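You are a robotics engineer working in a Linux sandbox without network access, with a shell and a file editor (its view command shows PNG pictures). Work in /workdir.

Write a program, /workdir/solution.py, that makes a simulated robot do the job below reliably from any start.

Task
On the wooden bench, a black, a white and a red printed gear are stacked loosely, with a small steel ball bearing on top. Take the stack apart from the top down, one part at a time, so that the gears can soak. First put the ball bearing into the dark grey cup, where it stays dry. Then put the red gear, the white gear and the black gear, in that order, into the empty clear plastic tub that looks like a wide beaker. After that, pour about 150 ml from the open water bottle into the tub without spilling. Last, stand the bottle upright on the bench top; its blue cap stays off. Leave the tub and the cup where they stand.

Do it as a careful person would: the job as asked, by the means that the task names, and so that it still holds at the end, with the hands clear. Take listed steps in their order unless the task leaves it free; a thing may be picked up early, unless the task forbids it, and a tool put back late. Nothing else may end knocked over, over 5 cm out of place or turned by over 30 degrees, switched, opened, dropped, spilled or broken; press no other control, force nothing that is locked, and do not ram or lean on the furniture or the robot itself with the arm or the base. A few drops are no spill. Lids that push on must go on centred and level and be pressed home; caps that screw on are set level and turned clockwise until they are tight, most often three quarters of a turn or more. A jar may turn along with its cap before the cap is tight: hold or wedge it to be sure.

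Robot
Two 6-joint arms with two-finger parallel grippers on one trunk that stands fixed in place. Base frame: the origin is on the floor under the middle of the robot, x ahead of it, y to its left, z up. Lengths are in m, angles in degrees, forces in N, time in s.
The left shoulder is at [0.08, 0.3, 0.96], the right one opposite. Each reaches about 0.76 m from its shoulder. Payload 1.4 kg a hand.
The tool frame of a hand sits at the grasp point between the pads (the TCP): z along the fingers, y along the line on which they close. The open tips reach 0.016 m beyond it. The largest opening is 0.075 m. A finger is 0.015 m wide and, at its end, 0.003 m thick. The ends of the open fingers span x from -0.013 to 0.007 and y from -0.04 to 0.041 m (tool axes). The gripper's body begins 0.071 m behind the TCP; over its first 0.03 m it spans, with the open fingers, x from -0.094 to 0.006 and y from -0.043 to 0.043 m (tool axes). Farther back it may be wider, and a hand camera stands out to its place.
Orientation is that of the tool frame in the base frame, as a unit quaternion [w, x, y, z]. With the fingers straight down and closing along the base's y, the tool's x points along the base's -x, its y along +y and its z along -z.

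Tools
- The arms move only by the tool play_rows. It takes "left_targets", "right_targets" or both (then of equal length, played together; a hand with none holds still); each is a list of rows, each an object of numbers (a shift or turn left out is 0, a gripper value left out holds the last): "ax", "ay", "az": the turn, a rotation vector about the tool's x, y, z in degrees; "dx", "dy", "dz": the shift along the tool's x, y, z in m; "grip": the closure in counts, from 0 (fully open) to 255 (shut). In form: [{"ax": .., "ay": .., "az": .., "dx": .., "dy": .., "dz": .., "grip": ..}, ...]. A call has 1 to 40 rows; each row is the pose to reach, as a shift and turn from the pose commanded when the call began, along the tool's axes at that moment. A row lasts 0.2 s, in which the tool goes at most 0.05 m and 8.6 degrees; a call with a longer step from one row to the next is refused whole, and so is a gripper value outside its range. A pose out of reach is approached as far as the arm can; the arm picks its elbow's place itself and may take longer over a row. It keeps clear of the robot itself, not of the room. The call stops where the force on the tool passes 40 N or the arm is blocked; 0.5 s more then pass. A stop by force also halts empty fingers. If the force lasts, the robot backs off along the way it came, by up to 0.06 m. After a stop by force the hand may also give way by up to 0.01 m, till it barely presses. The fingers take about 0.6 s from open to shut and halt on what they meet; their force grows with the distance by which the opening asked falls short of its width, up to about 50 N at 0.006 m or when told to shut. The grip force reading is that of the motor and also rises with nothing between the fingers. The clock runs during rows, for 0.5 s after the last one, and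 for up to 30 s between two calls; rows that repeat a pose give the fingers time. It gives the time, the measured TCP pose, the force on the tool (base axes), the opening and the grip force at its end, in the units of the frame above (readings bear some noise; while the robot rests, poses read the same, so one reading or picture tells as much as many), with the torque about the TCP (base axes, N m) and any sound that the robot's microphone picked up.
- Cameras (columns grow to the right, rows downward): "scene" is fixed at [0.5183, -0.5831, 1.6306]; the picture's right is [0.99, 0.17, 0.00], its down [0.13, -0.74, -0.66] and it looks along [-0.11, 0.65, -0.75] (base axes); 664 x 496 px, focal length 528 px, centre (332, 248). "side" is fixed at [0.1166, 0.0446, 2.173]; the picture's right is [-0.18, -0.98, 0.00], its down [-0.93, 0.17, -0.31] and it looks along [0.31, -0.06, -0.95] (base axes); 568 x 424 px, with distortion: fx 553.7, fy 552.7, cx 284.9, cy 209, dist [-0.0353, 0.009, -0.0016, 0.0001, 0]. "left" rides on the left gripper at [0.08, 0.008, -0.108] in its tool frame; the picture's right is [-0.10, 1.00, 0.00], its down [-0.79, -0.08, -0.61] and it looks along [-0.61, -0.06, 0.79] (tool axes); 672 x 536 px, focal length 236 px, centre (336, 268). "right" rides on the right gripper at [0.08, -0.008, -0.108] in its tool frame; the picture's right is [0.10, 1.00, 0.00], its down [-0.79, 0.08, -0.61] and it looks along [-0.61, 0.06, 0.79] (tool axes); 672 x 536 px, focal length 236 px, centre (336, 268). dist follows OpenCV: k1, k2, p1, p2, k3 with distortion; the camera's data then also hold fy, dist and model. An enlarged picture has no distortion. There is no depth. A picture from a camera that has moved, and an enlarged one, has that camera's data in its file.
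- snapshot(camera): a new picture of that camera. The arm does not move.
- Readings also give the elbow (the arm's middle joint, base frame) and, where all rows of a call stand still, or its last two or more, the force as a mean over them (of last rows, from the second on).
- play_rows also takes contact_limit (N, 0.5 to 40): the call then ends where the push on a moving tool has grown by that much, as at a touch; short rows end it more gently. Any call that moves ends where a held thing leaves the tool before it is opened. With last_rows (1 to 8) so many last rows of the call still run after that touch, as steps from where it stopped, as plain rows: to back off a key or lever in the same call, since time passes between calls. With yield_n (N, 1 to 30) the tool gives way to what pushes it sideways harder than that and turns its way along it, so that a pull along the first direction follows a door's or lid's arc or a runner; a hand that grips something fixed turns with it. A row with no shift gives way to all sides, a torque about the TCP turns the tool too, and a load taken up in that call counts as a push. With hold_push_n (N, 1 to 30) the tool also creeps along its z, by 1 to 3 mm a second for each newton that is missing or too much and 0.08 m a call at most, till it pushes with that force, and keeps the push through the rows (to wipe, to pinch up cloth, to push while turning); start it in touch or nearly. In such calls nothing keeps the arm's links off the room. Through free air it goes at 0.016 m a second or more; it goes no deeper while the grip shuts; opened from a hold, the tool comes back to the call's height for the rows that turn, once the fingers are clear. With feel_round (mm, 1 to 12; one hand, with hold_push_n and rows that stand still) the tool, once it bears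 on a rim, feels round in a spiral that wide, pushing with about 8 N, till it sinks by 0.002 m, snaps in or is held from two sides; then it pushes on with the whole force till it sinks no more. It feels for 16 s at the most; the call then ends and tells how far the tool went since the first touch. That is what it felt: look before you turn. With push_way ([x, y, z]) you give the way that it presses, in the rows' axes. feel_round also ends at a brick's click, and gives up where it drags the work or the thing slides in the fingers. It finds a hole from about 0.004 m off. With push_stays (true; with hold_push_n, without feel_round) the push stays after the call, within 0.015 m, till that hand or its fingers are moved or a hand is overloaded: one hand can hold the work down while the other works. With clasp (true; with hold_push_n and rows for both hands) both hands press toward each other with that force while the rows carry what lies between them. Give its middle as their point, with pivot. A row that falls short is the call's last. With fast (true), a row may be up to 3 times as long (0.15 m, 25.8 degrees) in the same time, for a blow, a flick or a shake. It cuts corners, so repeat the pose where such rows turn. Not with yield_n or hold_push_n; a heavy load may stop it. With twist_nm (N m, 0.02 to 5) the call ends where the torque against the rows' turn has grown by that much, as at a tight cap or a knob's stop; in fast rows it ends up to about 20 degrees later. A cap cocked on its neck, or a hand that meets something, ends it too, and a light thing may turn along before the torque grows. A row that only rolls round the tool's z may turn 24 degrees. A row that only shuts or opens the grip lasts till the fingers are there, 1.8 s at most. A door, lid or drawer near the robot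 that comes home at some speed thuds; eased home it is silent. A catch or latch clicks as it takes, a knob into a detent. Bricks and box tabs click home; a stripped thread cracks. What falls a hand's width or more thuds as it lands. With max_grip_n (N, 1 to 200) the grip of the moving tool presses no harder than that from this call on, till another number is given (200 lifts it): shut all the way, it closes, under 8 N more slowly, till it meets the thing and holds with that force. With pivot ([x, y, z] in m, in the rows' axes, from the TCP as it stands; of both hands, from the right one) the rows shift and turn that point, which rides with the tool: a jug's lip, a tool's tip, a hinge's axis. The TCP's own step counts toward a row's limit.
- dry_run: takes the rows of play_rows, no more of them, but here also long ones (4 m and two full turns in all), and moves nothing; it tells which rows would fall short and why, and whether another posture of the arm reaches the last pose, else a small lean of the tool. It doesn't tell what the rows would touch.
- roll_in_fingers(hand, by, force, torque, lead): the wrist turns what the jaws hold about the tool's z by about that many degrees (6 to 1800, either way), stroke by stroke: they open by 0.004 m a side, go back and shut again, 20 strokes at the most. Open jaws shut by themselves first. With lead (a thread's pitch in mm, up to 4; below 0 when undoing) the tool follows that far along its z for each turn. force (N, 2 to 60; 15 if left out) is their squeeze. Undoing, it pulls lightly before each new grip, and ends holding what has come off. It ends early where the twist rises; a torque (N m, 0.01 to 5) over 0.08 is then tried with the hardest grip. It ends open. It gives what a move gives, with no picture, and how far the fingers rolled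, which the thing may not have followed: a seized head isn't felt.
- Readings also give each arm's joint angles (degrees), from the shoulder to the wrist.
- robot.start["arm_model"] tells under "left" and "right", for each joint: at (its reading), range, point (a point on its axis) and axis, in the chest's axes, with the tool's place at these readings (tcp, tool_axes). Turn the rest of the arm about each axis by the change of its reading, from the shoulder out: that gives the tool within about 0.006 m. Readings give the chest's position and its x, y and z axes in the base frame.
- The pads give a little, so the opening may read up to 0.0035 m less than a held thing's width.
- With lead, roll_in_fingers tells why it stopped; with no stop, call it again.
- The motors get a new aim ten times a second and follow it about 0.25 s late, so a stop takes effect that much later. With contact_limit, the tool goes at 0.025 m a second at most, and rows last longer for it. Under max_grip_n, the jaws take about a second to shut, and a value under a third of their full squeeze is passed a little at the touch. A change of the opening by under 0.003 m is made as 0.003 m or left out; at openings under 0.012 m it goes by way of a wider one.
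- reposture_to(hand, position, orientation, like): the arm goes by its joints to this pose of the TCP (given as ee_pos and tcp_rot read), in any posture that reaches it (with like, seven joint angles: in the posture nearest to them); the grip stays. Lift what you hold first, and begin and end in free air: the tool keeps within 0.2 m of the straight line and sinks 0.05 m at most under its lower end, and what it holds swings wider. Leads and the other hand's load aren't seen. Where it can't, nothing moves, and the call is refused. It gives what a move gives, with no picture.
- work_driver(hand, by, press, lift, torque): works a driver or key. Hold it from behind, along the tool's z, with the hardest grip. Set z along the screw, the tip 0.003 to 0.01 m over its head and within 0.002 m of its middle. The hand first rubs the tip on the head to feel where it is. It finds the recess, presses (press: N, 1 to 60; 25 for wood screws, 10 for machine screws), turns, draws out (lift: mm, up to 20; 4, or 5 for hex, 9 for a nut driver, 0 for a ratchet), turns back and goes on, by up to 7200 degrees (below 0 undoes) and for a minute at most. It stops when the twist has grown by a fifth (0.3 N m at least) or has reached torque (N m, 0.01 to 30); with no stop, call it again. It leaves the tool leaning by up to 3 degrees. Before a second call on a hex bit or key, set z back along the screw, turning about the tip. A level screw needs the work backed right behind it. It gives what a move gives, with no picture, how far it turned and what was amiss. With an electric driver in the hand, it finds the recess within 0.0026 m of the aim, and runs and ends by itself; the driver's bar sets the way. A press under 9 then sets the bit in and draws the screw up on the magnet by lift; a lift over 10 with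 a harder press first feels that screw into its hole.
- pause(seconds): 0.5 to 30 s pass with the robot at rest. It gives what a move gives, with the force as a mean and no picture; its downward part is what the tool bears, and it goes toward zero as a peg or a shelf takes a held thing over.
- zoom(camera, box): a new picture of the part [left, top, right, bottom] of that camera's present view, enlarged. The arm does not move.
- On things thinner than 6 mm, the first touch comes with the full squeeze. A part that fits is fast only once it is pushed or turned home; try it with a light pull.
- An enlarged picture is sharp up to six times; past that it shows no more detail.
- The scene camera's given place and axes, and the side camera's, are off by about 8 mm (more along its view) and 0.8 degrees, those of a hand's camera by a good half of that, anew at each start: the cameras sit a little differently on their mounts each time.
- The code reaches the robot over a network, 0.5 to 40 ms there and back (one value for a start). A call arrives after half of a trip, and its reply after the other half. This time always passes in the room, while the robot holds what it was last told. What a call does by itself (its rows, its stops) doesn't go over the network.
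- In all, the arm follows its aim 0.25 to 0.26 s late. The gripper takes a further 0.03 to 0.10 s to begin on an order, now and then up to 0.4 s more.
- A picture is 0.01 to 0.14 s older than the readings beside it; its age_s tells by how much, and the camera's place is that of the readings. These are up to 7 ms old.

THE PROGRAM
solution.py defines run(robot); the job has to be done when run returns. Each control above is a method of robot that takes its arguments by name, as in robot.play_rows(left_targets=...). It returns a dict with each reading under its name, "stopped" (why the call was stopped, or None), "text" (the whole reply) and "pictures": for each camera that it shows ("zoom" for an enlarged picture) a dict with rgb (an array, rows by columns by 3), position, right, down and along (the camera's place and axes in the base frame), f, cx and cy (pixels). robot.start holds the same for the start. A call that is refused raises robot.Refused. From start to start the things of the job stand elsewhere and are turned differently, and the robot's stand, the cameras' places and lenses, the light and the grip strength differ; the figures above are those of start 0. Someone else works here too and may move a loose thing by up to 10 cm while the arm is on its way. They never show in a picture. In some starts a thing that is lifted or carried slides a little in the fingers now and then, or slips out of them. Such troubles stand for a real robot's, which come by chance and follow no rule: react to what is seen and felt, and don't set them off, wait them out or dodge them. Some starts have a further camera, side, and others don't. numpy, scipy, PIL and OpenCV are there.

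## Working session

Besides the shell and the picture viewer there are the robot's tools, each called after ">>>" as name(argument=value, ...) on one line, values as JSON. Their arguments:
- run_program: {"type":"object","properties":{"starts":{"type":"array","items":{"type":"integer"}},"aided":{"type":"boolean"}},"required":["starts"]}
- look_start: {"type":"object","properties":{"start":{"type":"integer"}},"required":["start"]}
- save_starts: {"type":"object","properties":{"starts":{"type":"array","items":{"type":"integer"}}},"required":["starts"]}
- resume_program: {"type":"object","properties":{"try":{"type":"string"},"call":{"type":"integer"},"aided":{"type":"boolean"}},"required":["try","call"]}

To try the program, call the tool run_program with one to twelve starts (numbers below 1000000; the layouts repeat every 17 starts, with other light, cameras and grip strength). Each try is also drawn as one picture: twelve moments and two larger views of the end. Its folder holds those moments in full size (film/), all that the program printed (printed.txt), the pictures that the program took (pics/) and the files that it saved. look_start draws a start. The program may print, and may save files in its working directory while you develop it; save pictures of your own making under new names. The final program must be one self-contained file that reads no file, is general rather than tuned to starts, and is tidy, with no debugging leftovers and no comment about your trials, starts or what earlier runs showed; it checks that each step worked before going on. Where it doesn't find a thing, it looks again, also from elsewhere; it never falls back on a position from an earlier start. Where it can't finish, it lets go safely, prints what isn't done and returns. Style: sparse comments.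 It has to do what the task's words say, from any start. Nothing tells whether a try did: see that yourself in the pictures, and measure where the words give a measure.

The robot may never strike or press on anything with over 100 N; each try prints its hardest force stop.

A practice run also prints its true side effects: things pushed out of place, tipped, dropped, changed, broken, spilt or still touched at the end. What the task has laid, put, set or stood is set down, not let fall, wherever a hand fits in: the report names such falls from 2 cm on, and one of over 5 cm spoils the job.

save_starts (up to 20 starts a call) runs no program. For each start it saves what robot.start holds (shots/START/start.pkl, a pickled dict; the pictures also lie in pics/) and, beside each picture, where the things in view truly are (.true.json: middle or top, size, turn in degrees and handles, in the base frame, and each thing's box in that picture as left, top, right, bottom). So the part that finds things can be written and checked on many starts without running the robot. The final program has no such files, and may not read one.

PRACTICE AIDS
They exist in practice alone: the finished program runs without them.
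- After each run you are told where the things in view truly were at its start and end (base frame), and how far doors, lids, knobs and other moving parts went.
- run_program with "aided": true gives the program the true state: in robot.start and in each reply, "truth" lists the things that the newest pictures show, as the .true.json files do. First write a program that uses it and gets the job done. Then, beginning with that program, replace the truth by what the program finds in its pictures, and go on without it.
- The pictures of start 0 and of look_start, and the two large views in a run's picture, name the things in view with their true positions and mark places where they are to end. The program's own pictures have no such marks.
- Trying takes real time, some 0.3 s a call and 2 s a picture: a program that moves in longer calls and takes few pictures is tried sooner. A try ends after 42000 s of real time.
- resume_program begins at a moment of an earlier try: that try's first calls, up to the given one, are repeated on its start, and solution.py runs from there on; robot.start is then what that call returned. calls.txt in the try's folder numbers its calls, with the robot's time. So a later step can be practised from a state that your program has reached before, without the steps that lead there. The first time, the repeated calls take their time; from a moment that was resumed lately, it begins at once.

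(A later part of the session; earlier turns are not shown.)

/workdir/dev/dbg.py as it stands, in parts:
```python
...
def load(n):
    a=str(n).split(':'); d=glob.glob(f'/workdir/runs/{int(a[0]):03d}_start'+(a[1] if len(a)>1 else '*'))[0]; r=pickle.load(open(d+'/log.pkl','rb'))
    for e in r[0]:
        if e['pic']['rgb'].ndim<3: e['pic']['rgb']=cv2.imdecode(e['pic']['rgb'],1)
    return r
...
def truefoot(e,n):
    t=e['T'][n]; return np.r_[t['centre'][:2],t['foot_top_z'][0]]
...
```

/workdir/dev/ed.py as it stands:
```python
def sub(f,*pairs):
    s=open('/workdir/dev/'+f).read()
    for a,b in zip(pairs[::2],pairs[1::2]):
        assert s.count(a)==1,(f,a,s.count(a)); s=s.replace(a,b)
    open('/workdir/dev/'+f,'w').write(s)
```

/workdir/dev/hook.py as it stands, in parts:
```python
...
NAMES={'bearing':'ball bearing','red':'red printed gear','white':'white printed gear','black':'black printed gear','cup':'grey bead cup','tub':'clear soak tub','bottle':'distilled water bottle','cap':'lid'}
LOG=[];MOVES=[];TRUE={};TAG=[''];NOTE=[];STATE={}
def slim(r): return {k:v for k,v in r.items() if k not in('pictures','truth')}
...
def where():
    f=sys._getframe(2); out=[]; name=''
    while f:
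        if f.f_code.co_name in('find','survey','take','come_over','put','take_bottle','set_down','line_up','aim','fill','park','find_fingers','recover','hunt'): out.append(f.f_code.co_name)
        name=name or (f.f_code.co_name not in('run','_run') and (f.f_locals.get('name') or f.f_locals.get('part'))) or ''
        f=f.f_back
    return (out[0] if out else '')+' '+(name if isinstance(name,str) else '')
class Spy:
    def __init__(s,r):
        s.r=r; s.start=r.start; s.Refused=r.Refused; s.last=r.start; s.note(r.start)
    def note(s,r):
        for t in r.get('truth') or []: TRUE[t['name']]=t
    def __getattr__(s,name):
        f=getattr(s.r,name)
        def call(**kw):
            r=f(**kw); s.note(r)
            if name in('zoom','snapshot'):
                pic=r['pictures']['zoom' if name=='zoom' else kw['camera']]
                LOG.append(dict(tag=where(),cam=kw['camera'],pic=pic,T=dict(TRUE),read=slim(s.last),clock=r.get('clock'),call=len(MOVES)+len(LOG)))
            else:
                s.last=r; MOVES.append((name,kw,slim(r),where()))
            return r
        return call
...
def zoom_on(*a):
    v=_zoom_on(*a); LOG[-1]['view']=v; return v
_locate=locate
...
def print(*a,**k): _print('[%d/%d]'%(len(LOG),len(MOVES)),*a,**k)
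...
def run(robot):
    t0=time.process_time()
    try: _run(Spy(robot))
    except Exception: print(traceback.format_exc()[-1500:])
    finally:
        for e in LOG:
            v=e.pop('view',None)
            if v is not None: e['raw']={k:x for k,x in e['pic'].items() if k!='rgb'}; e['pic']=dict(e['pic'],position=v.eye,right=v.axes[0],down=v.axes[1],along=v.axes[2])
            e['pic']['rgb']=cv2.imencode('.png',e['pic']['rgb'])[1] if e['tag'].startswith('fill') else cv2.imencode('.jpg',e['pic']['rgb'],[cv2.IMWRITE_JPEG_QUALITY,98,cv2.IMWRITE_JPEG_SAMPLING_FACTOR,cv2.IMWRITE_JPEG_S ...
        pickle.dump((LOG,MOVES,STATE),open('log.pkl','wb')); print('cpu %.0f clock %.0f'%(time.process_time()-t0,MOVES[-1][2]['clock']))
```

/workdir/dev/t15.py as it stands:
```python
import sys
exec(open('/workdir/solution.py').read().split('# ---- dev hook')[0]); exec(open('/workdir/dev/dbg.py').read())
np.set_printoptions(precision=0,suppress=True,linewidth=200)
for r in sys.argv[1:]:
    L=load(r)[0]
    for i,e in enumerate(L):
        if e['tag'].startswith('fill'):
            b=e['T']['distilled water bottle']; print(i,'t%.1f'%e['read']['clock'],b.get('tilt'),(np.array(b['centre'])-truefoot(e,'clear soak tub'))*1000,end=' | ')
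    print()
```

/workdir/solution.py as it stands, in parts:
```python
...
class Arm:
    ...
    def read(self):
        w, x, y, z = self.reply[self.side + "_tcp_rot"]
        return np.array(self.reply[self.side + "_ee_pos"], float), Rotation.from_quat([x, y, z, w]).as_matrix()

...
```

```bash
cd /workdir/dev; python3 - <<'E'
from ed import sub
sub('hook.py',"LOG[-1]['view']=v; return v","LOG[-1]['view']=(v.eye,v.axes); LAST[0]=v; return v",
"TAG=[''];","TAG=[''];LAST=[None];",
"                LOG.append(dict(tag=where(),","""                flush(); pic=dict(pic); w=where(); pic['rgb']=cv2.imencode('.png',pic['rgb'])[1] if w.startswith('fill') else cv2.imencode('.jpg',pic['rgb'],[cv2.IMWRITE_JPEG_QUALITY,98,cv2.IMWRITE_JPEG_SAMPLING_FACTOR,cv2.IMWRITE_JPEG_SAMPLING_FACTOR_444])[1]
                LOG.append(dict(tag=w,wall=time.time(),""",
"class Spy:","""def flush():
    v=LAST[0]; LAST[0]=None
    if v is not None: e=LOG[-1]; e['pic']=dict(e['pic'],position=v.eye,right=v.axes[0],down=v.axes[1],along=v.axes[2])
class Spy:""")
s=open('hook.py').read(); i=s.index('        for e in LOG:'); j=s.index('        pickle.dump')
open('hook.py','w').write(s[:i]+'        flush()\n'+s[j:])
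E
ls -la --time-style=+%H:%M:%S ../runs/016_start42/pics | grep png | awk 'NR%3==0{printf "%s %s; ",$7,$6}' | sed 's/_zoom.png//g' | cut -c1-1200; echo; python3 lm.py 16:42; echo; python3 t15.py 16:42;  python3 - <<'E'
exec(open('/workdir/solution.py').read().split('# ---- dev hook')[0]); exec(open('/workdir/dev/dbg.py').read())
np.set_printoptions(precision=0,suppress=True,linewidth=200)
L,M,S=load('16:42'); print(' '.join('%.1f:%.2f,%.0f/%.2f'%(a,b,c*1000,d) for a,b,c,d in S['fill'])); last=None
for i,e in enumerate(L):
    T=e['T']; t=truefoot(e,'clear soak tub'); r=[(t-truefoot(L[0],'clear soak tub'))[:2]*1000]+[np.r_[(np.array(T[n+' printed gear']['centre'])-t)*1000,T[n+' printed gear'].get('tilt',0)] for n in('red','white','black')]
    k=np.concatenate(r)
    if last is None or abs(k-last).max()>3: print(i,e['tag'],*r); last=k
E
```

```text
000_scene.png 00:00:00; 007 00:00:00; 010 00:00:00; 013 00:00:00; 016 00:00:00; 023 00:00:00; 034 00:00:00; 049 00:00:00; 059 00:00:00; 066 00:00:00; 085 00:00:00; 097 00:00:00; 100 00:00:00; 108 00:00:00; 126 00:00:00; 140 00:00:00; 146 00:00:00; 158 00:00:00; 174 00:00:00; 182 00:00:00; 192 00:00:00; 208 00:00:00; 216 00:00:00; 222 00:00:00; 228 00:00:00; 235 00:00:00; 242 00:00:00; 248 00:00:00; 254 00:00:00; 260 00:00:00; 267 00:00:00; 278 00:00:00; 285 00:00:00; 288 00:00:00; 

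| 0 l:find_fingers  - | 1 r:find_fingers  - | 2 s:hunt cup - | 3 s:find cup 40 | 4 s:hunt tub - | 5 s:find tub 43(6) | 6 s:hunt bottle - | 7 s:find bottle 39(8) | 8 s:hunt red - | 9 s:find red 27(11) 28(6) 8 | 12 s:find bearing 52(7) | 13 l:take bearing 46(9) 46 44 36 | 17 l:come_over cup 46 39 | 19 l:put bearing 35 | 20 s:find cup 39 | 21 s:find tub 41(7) | 22 s:find bottle 38(7) | 23 s:find red 35 | 24 r:take red 41(11) 43 45 46 | 28 r:come_over tub 50(11) 45 | 30 r:put red 42 | 31 s:find cup 39 | 32 s:find tub 37 | 33 s:find bottle 38(7) | 34 s:find white 37(21) | 35 r:take white 53 54 56 57 | 39 r:come_over tub 42(9) 40 | 41 r:put white 46 | 42 s:find cup 39 | 43 s:find tub 34 | 44 s:find bottle 38(7) | 45 s:find black 49 | 46 r:take black 48(9) 50 50 49 | 50 r:come_over tub 40(13) 39 | 52 r:put black 40 | 53 s:find cup 39 | 54 s:find tub 35(7) | 55 s:find bottle 38(7) | 56 r:take_bottle bottle 30(14) 31 31 31 | 60 l:line_up  24(10) | 61 l:aim  28 26 21 | 64 l:fill  - - - - - - - - - - - - - - - - - - - - - - - - - - | 90 r:set_down bottle - - | 92 s:find cup 39 | 93 s:find tub 21(46) | 94 s:hunt tub - | 95 s:find tub 21(30) 7(19) 6 | 98 s:find bottle 38(12) 
64 t214.3 73 [ -19. -122.  107.] | 65 t215.5 75 [ -19. -120.  103.] | 66 t216.7 76 [ -19. -121.  102.] | 67 t217.8 76 [ -17. -122.  103.] | 68 t219.0 78 [ -18. -123.   98.] | 69 t220.2 79 [ -18. -123.   98.] | 70 t221.4 80 [ -18. -123.   96.] | 71 t222.6 81 [ -18. -122.   95.] | 72 t223.7 81 [ -19. -124.   96.] | 73 t224.9 82 [ -27. -129.   96.] | 74 t226.8 82 [ -32. -129.   95.] | 75 t227.9 83 [ -35. -123.   91.] | 76 t258.9 84 [ -42. -118.   93.] | 77 t261.3 84 [ -42. -118.   94.] | 78 t262.4 85 [ -44. -120.   93.] | 79 t263.6 85 [ -44. -118.   93.] | 80 t264.8 86 [ -44. -118.   94.] | 81 t266.0 87 [ -43. -119.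   93.] | 82 t267.2 87 [ -43. -118.   95.] | 83 t268.4 88 [ -45. -118.   95.] | 84 t269.5 88 [ -45. -117.   97.] | 85 t270.7 89 [ -45. -117.   98.] | 86 t271.8 90 [ -44. -117.   98.] | 87 t273.0 91 [ -45. -117.   99.] | 88 t276.3 70 [ -46. -117.  113.] | 89 t279.8 70 [ -46. -117.  113.] | 
75.2:0.00,35/-0.01 76.4:0.00,42/0.00 77.6:0.00,42/0.00 78.8:0.01,58/0.02 80.0:0.12,47/0.13 80.6:0.13,48/0.15 81.2:0.13,46/0.10 81.8:0.56,16/0.11 82.4:0.47,27/0.17 83.0:0.31,31/0.23 83.6:0.27,34/0.15 84.2:0.62,36/0.08 84.8:0.00,38/0.07 85.4:0.02,19/0.06 86.0:0.01,38/0.10 86.6:0.06,38/0.07 87.2:0.03,23/0.05 87.8:0.39,38/0.06 88.4:0.24,20/0.03 89.0:0.16,48/0.10 89.6:0.20,48/0.15 90.2:0.23,48/0.05 90.8:0.21,50/0.20
0 find_fingers  [0. 0.] [ 31. 140.  44.   0.] [ 31. 140.  24.   0.] [ 31. 140.   7.   0.]
28 come_over tub [0. 0.] [  6.   8. 138.   7.] [ 31. 140.  24.   0.] [ 31. 140.   7.   0.]
29 come_over tub [0. 0.] [  5.  -2. 108.   6.] [ 31. 140.  24.   0.] [ 31. 140.   7.   0.]
30 put red [0. 0.] [ 4. -2. 90.  5.] [ 31. 140.  24.   0.] [ 31. 140.   7.   0.]
31 find cup [ 0. -3.] [ 2. -2. 14.  0.] [ 31. 143.  24.   0.] [ 31. 143.   7.   0.]
39 come_over tub [ 0. -3.] [ 2. -2. 14.  0.] [ -4.   4. 117.  13.] [ 31. 143.   7.   0.]
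40 come_over tub [ 0. -3.] [ 2. -2. 14.  0.] [ -3.  -4. 100.  10.] [ 31. 143.   7.   0.]
41 put white [ 0. -3.] [ 2. -2. 14.  0.] [-5. -2. 83.  9.] [ 31. 143.   7.   0.]
42 find cup [-2. -4.] [ 4. -1. 14.  0.] [-14.  -4.  31.  17.] [ 33. 144.   7.   0.]
50 come_over tub [-2. -4.] [ 4. -1. 14.  0.] [-14.  -4.  31.  17.] [ -1.   7. 124.   1.]
51 come_over tub [-2. -4.] [ 4. -1. 14.  0.] [-14.  -4.  31.  17.] [  1.  -4. 103.   2.]
52 put black [-2. -4.] [ 4. -1. 14.  0.] [-14.  -4.  31.  17.] [-2. -3. 84.  3.]
53 find cup [-2. -4.] [ 4. -1. 14.  0.] [-14.  -4.  31.  17.] [ 0. -2. 51.  2.]
72 fill  [ 0. -2.] [24.  1. 26. 89.] [-12.   4.  15.   1.] [-12.  -2.  35.  14.]
73 fill  [8. 2.] [24. -2. 26. 90.] [-14.   3.  19.  11.] [-13.  -2.  36.  16.]
74 fill  [13.  2.] [24. -5. 25. 90.] [-11.   6.  15.   1.] [-12.   0.  34.  15.]
75 fill  [15. -4.] [24. -3. 25. 89.] [-11.   5.  16.   2.] [-12.   2.  35.  14.]
76 fill  [24. -9.] [24. -5. 26. 90.] [-8. 11. 16.  5.] [-11. -16.  36.  51.]
82 fill  [24. -9.] [24. -3. 25. 90.] [-12.   7.  14.   0.] [-12.   1.  40.   1.]
83 fill  [ 25. -10.] [24. -3. 26. 88.] [-11.   7.  14.   0.] [-12.  -2.  42.   2.]
84 fill  [ 25. -10.] [24. -3. 27. 76.] [-11.   7.  14.   0.] [-13.   0.  43.   3.]
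86 fill  [ 25. -10.] [24. -3. 28. 75.] [-11.   7.  14.   0.] [-13.   3.  48.   1.]
87 fill  [ 25. -10.] [25. -3. 32. 73.] [-12.   7.  14.   0.] [-13.   1.  50.   1.]
89 fill  [ 25. -10.] [24. -2. 28. 74.] [-12.   5.  14.   0.] [-12.  -3.  52.   0.]
90 set_down bottle [ 25. -10.] [24. -2. 28. 74.] [-12.   5.  14.   0.] [-12.  -5.  47.   1.]
92 find cup [ 25. -10.] [24. -2. 28. 74.] [-12.   5.  14.   0.] [-12.  -5.  51.   0.]
93 find tub [ 25. -10.] [24. -2. 28. 74.] [-12.   5.  14.   0.] [-12.  -5.  47.   1.]
```

```bash
cd /workdir; ls; ls dev; wc -l dev/*.py
```

```text
__pycache__
dev
pics
runs
shots
solution.py
start0
a.png
a.py
dbg.py
e1.py
e2.py
ed.py
fr.py
grid.py
hook.py
j0.py
j1.py
j2.py
j3.py
k.py
kin_check.py
lay.py
lm.py
m.py
m0.png
m1.png
m2.png
mk.sh
mont.py
mv.py
nopour.py
p2.py
p3.py
p3r.py
p4r.py
p5r.py
p_base.py
pl.py
pnp.py
po.py
s.py
summ.py
t1.py
t10.py
t11.py
t12.py
t13.py
t14.py
t15.py
t16.py
t17.py
t2.py
t3.py
t4.py
t5.py
t6.py
t7.py
t8.py
t9.py
v0.py
   172 dev/a.py
    36 dev/dbg.py
    55 dev/e1.py
    26 dev/e2.py
     5 dev/ed.py
     7 dev/fr.py
    23 dev/grid.py
    54 dev/hook.py
    65 dev/j0.py
   137 dev/j1.py
   166 dev/j2.py
   260 dev/j3.py
   190 dev/k.py
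    17 dev/kin_check.py
    12 dev/lay.py
    21 dev/lm.py
    12 dev/m.py
    17 dev/mont.py
     9 dev/mv.py
     2 dev/nopour.py
    26 dev/p2.py
    80 dev/p3.py
    35 dev/p3r.py
    29 dev/p4r.py
    12 dev/p5r.py
    71 dev/p_base.py
    58 dev/pl.py
    38 dev/pnp.py
    73 dev/po.py
    47 dev/s.py
    12 dev/summ.py
    20 dev/t1.py
    18 dev/t10.py
    14 dev/t11.py
    12 dev/t12.py
    11 dev/t13.py
    22 dev/t14.py
     9 dev/t15.py
    13 dev/t16.py
    24 dev/t17.py
    29 dev/t2.py
    22 dev/t3.py
    13 dev/t4.py
    25 dev/t5.py
    13 dev/t6.py
     5 dev/t7.py
    22 dev/t8.py
    13 dev/t9.py
   173 dev/v0.py
  2225 total
```

```bash
cd /workdir/dev; cat k.py v0.py s.py
```

```text
"""Take the gear stack apart, put the gears to soak and pour 150 ml of water on them."""
import cv2
import numpy as np
from scipy import ndimage
from scipy.optimize import least_squares
from scipy.spatial.transform import Rotation

BENCH = 0.85
UP = np.array([0.0, 0.0, 1.0])
OPEN = 0.075


# ---------------------------------------------------------------- geometry

def turn(axis, degrees):
    """Rotation matrices about the x, y or z axis."""
    a = np.radians(np.asarray(degrees, float))
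    i, j = (axis + 1) % 3, (axis + 2) % 3
    m = np.zeros(a.shape + (3, 3))
    m[..., axis, axis] = 1
    m[..., i, i] = m[..., j, j] = np.cos(a)
    m[..., j, i], m[..., i, j] = np.sin(a), -np.sin(a)
    return m


def rotation(vector):
    return Rotation.from_rotvec(vector, degrees=True).as_matrix()


def rotvec(matrix):
    return Rotation.from_matrix(matrix).as_rotvec(degrees=True)


def facing(heading, tilt):
    """Tool axes with a level closing line and the fingers leaning forward from straight down."""
    return turn(2, heading) @ turn(1, 180 - np.asarray(tilt, float))


def norm(v):
    return np.linalg.norm(v, axis=-1)


def unit(v):
    return v / np.maximum(norm(v), 1e-12)[..., None]


def bearing_of(v):
    return np.degrees(np.arctan2(v[..., 1], v[..., 0]))


def choices(*ranges):
    return [a.ravel() for a in np.meshgrid(*ranges, indexing="ij")]


def place(p, R, points):
    """Tool-frame points in the base frame, for one pose or many."""
    return p[..., None, :] + points @ np.swapaxes(R, -1, -2)


# ---------------------------------------------------------------- the arm's body

UPPER, FORE, FORE_BEND, WRIST = 0.264, 0.2522, 13.76, 0.074
WRIST_TO_TCP = np.array([0.044, 0.0, 0.1663])
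LOW = np.array([-140.0, -84, 30, -85, -84, -114])
HIGH = np.array([140.0, 114, 170, 85, 84, 114])
TIP = np.array([0.0, 0.0, 0.016])

FINGER_EDGE = np.array(
    [(6, z) for z in (16, 9, 2, -6, -14, -21, -28, -35, -42, -52, -66)]
    + [(-6, 16), (-13, 8), (-20, 0), (-26, -7), (-32, -14), (-38, -21), (-44, -28), (-51, -36),
       (-62, -43), (-78, -49), (-95, -52), (-95, -68), (-20, -30), (-20, -55), (-50, -60)]) / 1000
PALM = np.array(
    [(x, y, -76, 14) for x in (-84, -58, -30, -4) for y in (-34, 0, 34)]
    + [(-44, 0, z, 32) for z in (-105, -130, -155, -180)] + [(-83, 0, -97, 20)]
    + [(x, 0, -116, 12) for x in (0, 17, 34, 51, 68)] + [(87, 0, -116, 26)]) / 1000


def finger_points(opening):
    x, z = FINGER_EDGE.T
    thick = np.interp(z, [-0.055, -0.014, 0.016], [0.025, 0.0075, 0.003])
    return np.concatenate([np.c_[x, s * (opening / 2 + t), z] for s in (-1, 1) for t in (0 * thick, thick)])


def shoulder(side):
    return np.array([0.06, 0.3 if side == "left" else -0.3, 0.96])


def joints_for(side, p, R):
    """Joint angles for tool poses, and how far (degrees) they stay inside their ranges."""
    w = p - R @ WRIST_TO_TCP - shoulder(side)
    a1 = bearing_of(w)
    m = turn(2, -a1) @ R
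    a5 = -np.degrees(np.arcsin(np.clip(m[..., 1, 2], -1, 1)))
    a6 = np.degrees(np.arctan2(m[..., 1, 0], m[..., 1, 1]))
    pitch = (np.degrees(np.arctan2(m[..., 0, 2], m[..., 2, 2])) + 60) % 360 - 60
    x = norm(w[..., :2]) - 0.02 - WRIST * np.sin(np.radians(pitch))
    z = w[..., 2] - WRIST * np.cos(np.radians(pitch))
    c = (x * x + z * z - UPPER ** 2 - FORE ** 2) / (2 * UPPER * FORE)
    bend = np.arccos(np.clip(c, -1, 1))
    a2 = np.degrees(np.arctan2(x, z) - np.arctan2(FORE * np.sin(bend), UPPER + FORE * np.cos(bend)))
    a3 = np.degrees(bend) + FORE_BEND
    q = np.stack([a1, a2, a3, pitch - a2 - a3, a5, a6], -1)
    return q, np.minimum(q - LOW, HIGH - q).min(-1)


def chain(side, q):
    """Elbow, wrist joint, wrist centre, wrist axes and the tool's pose at these joint angles."""
    yaw = turn(2, q[..., 0])
    elbow = shoulder(side) + 0.02 * yaw[..., 0] + UPPER * (yaw @ turn(1, q[..., 1]))[..., 2]
    joint = elbow + FORE * (yaw @ turn(1, q[..., 1] + q[..., 2] - FORE_BEND))[..., 2]
    axes = yaw @ turn(1, q[..., 1:4].sum(-1))
    centre = joint + WRIST * axes[..., 2]
    R = axes @ turn(0, q[..., 4]) @ turn(2, q[..., 5])
    return elbow, joint, centre, axes, centre + R @ WRIST_TO_TCP, R


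def tool_pose(side, q):
    return chain(side, q)[4:]


def arm_balls(side, q):
    """Centres and radii of balls that cover the arm up to the fingers' roots."""
    elbow, joint, centre, axes, p, R = chain(side, q)
    links = [elbow + t * (joint - elbow) for t in (0.0, 0.3, 0.55, 0.8, 1.0)]
    links += [centre - d * axes[..., 0] for d in (0.055, 0.08)] + [(joint + centre) / 2 - 0.03 * axes[..., 0]]
    radii = np.r_[0.05, 0.045, 0.045, 0.045, 0.048, 0.038, 0.038, 0.04, PALM[:, 3]]
    return np.concatenate([np.stack(links, -2), place(p, R, PALM[:, :3])], -2), radii


def gap_to_posts(points, radii, posts):
    """Least distance from balls to upright cylinders (x, y, radius, top)."""
    gap = np.full(points.shape[:-2], 1.0)
    for x, y, r, top in posts:
        out = np.hypot(points[..., 0] - x, points[..., 1] - y) - r
        over = points[..., 2] - top
        d = np.where((out > 0) & (over > 0), np.hypot(out, over), np.maximum(out, over))
        gap = np.minimum(gap, (d - radii).min(-1))
    return gap


def gap_to_balls(points, radii, others, other_radii):
    squares = (points ** 2).sum(-1)[..., None] + (others ** 2).sum(-1) - 2 * points @ others.T
    return (np.sqrt(np.maximum(squares, 0)) - radii[:, None] - other_radii).min((-2, -1))


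def line(q0, q1, step=2.0):
    n = int(np.ceil(np.abs(q1 - q0).max() / step)) + 1
    return np.linspace(q0, q1, max(n, 2))


def route(side, q0, q1, gap, need=0.02):
    """A short joint path with room around it; gap(q) gives the room at many postures."""
    rng = np.random.default_rng(0)
    ends = gap(np.array([q0, q1]))

    def cost(a, b):
        q = line(a, b, 2.5)
        p = tool_pose(side, q)[0]
        floor = np.full(len(q), need)
        for end, room in zip((q0, q1), ends):
            floor = np.minimum(floor, room - 0.002 + 0.15 * norm(p - tool_pose(side, end)[0]))
        room = gap(q)
        if (room < floor).any():
            return np.inf
        length = norm(np.diff(p, axis=0)) + norm(np.diff(q, axis=0)) * 0.001
        return (length * (1 + (0.05 / np.maximum(room[1:], 0.008)) ** 2)).sum() + 0.03

    best, path = cost(q0, q1), [q0, q1]
    if gap(line(q0, q1)).min() > 0.05:
        return path
    for spread in (12.0, 25.0, 40.0):
        mix = np.clip(rng.uniform(-0.3, 1.3, (400, 1)), 0, 1)
        vias = q0 + mix * (q1 - q0) + rng.normal(size=(400, 6)) * spread * [0.7, 1, 1, 1, 0.5, 0.5]
        vias = np.clip(vias, LOW, HIGH)
        vias = vias[gap(vias) > need + 0.01][:70]
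        there = np.array([cost(q0, v) for v in vias])
        back = np.array([cost(v, q1) for v in vias])
        for i in np.argsort(there)[:7]:
            for j in np.argsort(back)[:7]:
                if there[i] + back[j] < best:
                    total = there[i] + cost(vias[i], vias[j]) + back[j]
                    if total < best:
                        best, path = total, [q0, vias[i], vias[j], q1]
        for v, total in zip(vias, there + back):
            if total < best:
                best, path = total, [q0, v, q1]
        if np.isfinite(best):
            return path
    return None

# ---------------------------------------------------------------- pictures

def smooth(image, sigma):
    return cv2.GaussianBlur(image.astype(np.float32), (0, 0), sigma)


class View:
    """A picture with its camera."""

    def __init__(self, picture):
        self.rgb = picture["rgb"]
        self.eye = np.array(picture["position"], float)
        self.axes = np.array([picture["right"], picture["down"], picture["along"]], float)
        self.f, self.centre = picture["f"], np.array([picture["cx"], picture["cy"]])
        self.size = np.array(self.rgb.shape[1::-1])
        self.layers = {}

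    def pixel(self, points):
        d = (points - self.eye) @ self.axes.T
        return self.centre + self.f * d[..., :2] / np.maximum(d[..., 2:], 1e-3)

    def ray(self, pixels):
        d = (pixels - self.centre) / self.f
        return unit(d @ self.axes[:2] + self.axes[2])

    def layer(self, name, blur):
        """A blurred log-colour channel. The layer haze is warm where wood shows, bare or through clear plastic."""
        key = name, round(max(blur, 0.7), 1)
        if not self.layers:
            r, g, b = np.moveaxis(np.log(smooth(self.rgb, 0.6) + 8), 2, 0)
            self.layers = {"warm": r - b, "red": r - g, "light": g, "pale": b, "dark": -r}
        if key not in self.layers and name == "haze":
            wood = self.wood()
            image = smooth(self.layers["warm"] * wood, key[1]) / np.maximum(smooth(wood, key[1]), 1e-3)
            self.layers[key] = np.where(wood, image, np.float32("nan"))
        elif key not in self.layers:
            self.layers[key] = smooth(self.layers[name], key[1])
        return self.layers[key]

    def wood(self):
        if "wood" not in self.layers:
            warm = self.layer("warm", 1.2)
            brown = np.abs(self.layer("red", 1.2) - 0.39 * warm) < 0.09
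            usual = np.percentile(np.r_[warm[brown & (warm > 0.38)], 0.6], 65)
            mask = brown & (warm > 0.47 * usual) & (warm < 1.35 * usual)
            self.layers["wood"] = ndimage.binary_erosion(mask, iterations=2, border_value=1)
        return self.layers["wood"]

    def sample(self, image, points):
        uv = (self.pixel(points) - 0.5).astype(np.float32)
        flat = uv.reshape(-1, uv.shape[-2], 2)
        return cv2.remap(image, flat, None, cv2.INTER_LINEAR, borderMode=cv2.BORDER_CONSTANT,
                         borderValue=np.nan).reshape(uv.shape[:-1])


def ring(radius, z, start=0, end=360, n=48):
    """Points and tangents of an arc; angle 0 faces the camera."""
    a = np.radians(start + (end - start) * (np.arange(n) + 0.5) / n)
    return np.c_[radius * np.cos(a), radius * np.sin(a), z + 0 * a], np.c_[-np.sin(a), np.cos(a), 0 * a]


def flanks(eye, low, high, n=12):
    """The two outlines of a cone between (radius, z) low and high, and the angle at which they lie."""
    slope = (high[0] - low[0]) / (high[1] - low[1])
    a = np.arccos(np.clip((low[0] + slope * (eye[2] - low[1])) / eye[0], -1, 1))
    r, z = np.linspace(low, high, 2 * n + 1)[1::2].T
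    points = np.concatenate([np.c_[r * np.cos(a), s * r * np.sin(a), z] for s in (1, -1)])
    tangents = np.concatenate([np.tile([slope * np.cos(a), s * slope * np.sin(a), 1], (n, 1)) for s in (1, -1)])
    return (points, tangents), np.degrees(a)


def edge(eye, curve, layer, step, across=None, rough=0.0):
    """A curve across which a layer rises by about step, outwards or along the direction across."""
    points, tangents = curve
    n = unit(np.cross(tangents, points - eye))
    out = points * [1, 1, 0] if across is None else across
    return points, n * np.sign((n * out).sum(-1))[:, None], layer, step, rough


class Shape:
    """Edges of a round thing that stands on its origin; build(eye) lists them for a camera in its x-z plane."""

    def __init__(self, build, middle, grain, size):
        self.build, self.middle, self.grain, self.size = build, middle, grain, size

    def rate(self, view, middles, axes, width):
        """How well the edges lie on the picture's, for many poses; about 0.4 for a good fit."""
        to_eye = ((view.eye - middles)[:, None] @ axes)[:, 0]
        R = axes @ turn(2, bearing_of(to_eye))
        feet = middles - self.middle * axes[..., 2]
        eye = np.array([norm(to_eye[:, :2]).mean(), 0, to_eye[:, 2].mean() + self.middle])
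        scale = view.f / norm(to_eye).mean()
        width = max(width, 1.0 / scale)
        total, count = 0, 0
        for points, n, layer, step, rough in self.build(eye):
            span = max(width, rough)
            image = view.layer(layer, 0.6 * span * scale)
            rise = (view.sample(image, place(feet, R, points + span * n))
                    - view.sample(image, place(feet, R, points - span * n))) / step
            total, count = total + np.nan_to_num(rise / (1 + np.abs(rise))).sum(-1), count + len(points)
        return total / count


def climb(score, start, spread, widths, n=128, rounds=5):
    """Cross-entropy search from coarse to fine; score(x, width) rates many rows at once."""
    rng = np.random.default_rng(0)
    mean, cov = np.array(start, float), np.diag(np.square(spread, dtype=float))
    for width in widths:
        for _ in range(rounds):
            x = rng.multivariate_normal(mean, cov, n, method="eigh")
            x[0] = mean
            best = x[np.argsort(-score(x, width))[:n // 8]]
            d = best - mean
            mean, cov = best.mean(0), 0.6 * d.T @ d / len(d) + 0.4 * cov
        cov = 1.5 * cov
    return mean, float(score(mean[None], widths[-1])[0])


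def peaks(points, scores, apart, count):
    chosen = []
    for i in np.argsort(-scores):
        if all(norm(points[i] - points[j]) > apart for j in chosen):
            chosen.append(i)
            if len(chosen) == count:
                break
    return chosen


def locate(view, shape, foot, axes=np.eye(3), reach=0.02, depth=0.01, lean=3.0, tries=3):
    """Fits a shape near a guess. Gives its foot, its axes and the fit's score."""
    middle = foot + shape.middle * axes[:, 2]
    ray = unit(middle - view.eye)
    across = unit(np.cross(ray, view.axes[1]))
    frame = np.array([across, np.cross(ray, across), ray])
    distance = norm(middle - view.eye)

    def poses(x):
        middles = view.eye + (1 + x[:, 2:3] / distance) * (x[:, :2] @ frame[:2] + distance * ray)
        return middles, axes @ turn(0, x[:, 3]) @ turn(1, x[:, 4])

    def score(x, width):
        doubt = (x[:, 2] / depth) ** 2 + (x[:, 3] ** 2 + x[:, 4] ** 2) / lean ** 2
        return shape.rate(view, *poses(x), width) - 0.001 * doubt

    grain = max(shape.grain, distance / view.f)
    ticks = np.arange(-int(reach / grain), int(reach / grain) + 1) * grain
    deep = min(grain * distance / shape.size, depth)
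    grid = np.stack(np.meshgrid(ticks, ticks, [0, -deep, deep] if deep < depth else [0], 0, 0), -1).reshape(-1, 5)
    widths = grain / np.array([1, 2, 4, 8])
    spread = [grain / 2, grain / 2, deep, lean * 0.7, lean * 0.7]
    fits = [climb(score, grid[i], spread, widths[:2], 64, 4)
            for i in peaks(grid[:, :2], score(grid, grain), 2.5 * grain, tries)]
    x, best = climb(score, max(fits, key=lambda fit: fit[1])[0], np.array(spread) / 2, widths[1:])
    middles, leaned = poses(x[None])
    return middles[0] - shape.middle * leaned[0, :, 2], leaned[0], best



def search(view, shape, z, count=3):
    """The likeliest feet of a shape that stands at this height anywhere on the front of the bench."""
    feet, scores = [], []
    for x, y in zip(*choices((0.36, 0.57), np.arange(-0.48, 0.4, 0.16))):
        grain = max(shape.grain, 1.2 * norm(view.eye - [x + 0.1, y + 0.08, z]) / view.f)
        tile = np.c_[(*choices(np.arange(x, x + 0.21, grain), np.arange(y, y + 0.16, grain), [z]),)]
        uv = view.pixel(tile + shape.middle * UP)
        tile = tile[((uv > 0) & (uv < view.size)).all(-1)]
        if len(tile):
            feet.append(tile)
            scores.append(shape.rate(view, tile + shape.middle * UP, np.eye(3)[None], 0.7 * grain))
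    if not feet:
        return []
    feet, scores = np.concatenate(feet), np.concatenate(scores)
    return [feet[i] for i in peaks(feet, scores, shape.size / 2, count)]


# ---------------------------------------------------------------- the things

def bearing_edges(eye):
    return [edge(eye, ring(0.0088, 0.007), "light", 1), edge(eye, ring(0.0064, 0.007, n=32), "dark", 1),
            edge(eye, ring(0.011, 0.007, 90, 270, 24), "warm", 0.5)]


def cup_edges(eye):
    sides, a = flanks(eye, (0.0315, 0), (0.035, 0.075))
    return [edge(eye, sides, "warm", 0.4), edge(eye, ring(0.035, 0.075, a, 360 - a, 36), "warm", 0.4),
            edge(eye, ring(0.0315, 0, -a, a, 24), "warm", 0.4), edge(eye, ring(0.0328, 0.075, -80, 80, 32), "light", 0.5)]


def tub_edges(eye):
    sides, a = flanks(eye, (0.0415, 0.003), (0.049, 0.075))
    return [edge(eye, ring(0.049, 0.075, n=96), "haze", 0.05), edge(eye, sides, "haze", 0.05),
            edge(eye, ring(0.0384, 0.003, n=48), "haze", 0.04)]


def bottle_edges(eye):
    sides, a = flanks(eye, (0.033, 0.038), (0.033, 0.1135), 20)
    lower, band, upper = (ring(0.033, z, 8 - a, a - 8, 24) for z in (0.038, 0.102, 0.1135))
    return [edge(eye, sides, "warm", 0.3), edge(eye, lower, "light", 0.3, UP), edge(eye, band, "warm", -0.7, UP),
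            edge(eye, upper, "warm", 0.7, UP), edge(eye, ring(0.0163, 0.1705), "warm", 0.7)]


def neck_edges(eye):
    band, upper = (ring(0.033, z, -65, 65, 20) for z in (-0.0685, -0.057))
    return [edge(eye, ring(0.016, 0, -110, 110), "warm", 0.7), edge(eye, band, "warm", -0.7, UP), edge(eye, upper, "warm", 0.7, UP)]


def gear(radius, height, layer, step):
    def edges(eye):
        sides, a = flanks(eye, (radius - 0.0003, 0.001), (radius - 0.0003, height - 0.001))
        return [edge(eye, sides, layer, step, rough=0.0005),
                edge(eye, ring(radius - 0.002, height, a, 360 - a, 28), layer, step, rough=0.0012),
                edge(eye, ring(radius - 0.002, 0, -a, a, 28), layer, step, rough=0.0012)]
    return Shape(edges, height / 2, 0.0025, radius)


SHAPES = {"bearing": Shape(bearing_edges, 0.007, 0.0012, 0.01), "cup": Shape(cup_edges, 0.05, 0.003, 0.04),
          "tub": Shape(tub_edges, 0.05, 0.003, 0.05), "bottle": Shape(bottle_edges, 0.1, 0.004, 0.06),
          "neck": Shape(neck_edges, 0, 0.0015, 0.017), "red": gear(0.022, 0.017, "red", -0.7),
          "white": gear(0.026, 0.017, "pale", -0.5), "black": gear(0.03, 0.011, "dark", -0.7)}
LEAST_FIT = {"cup": 0.2, "tub": 0.1, "bottle": 0.17, "red": 0.2, "white": 0.25, "black": 0.25, "bearing": 0.15}
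```

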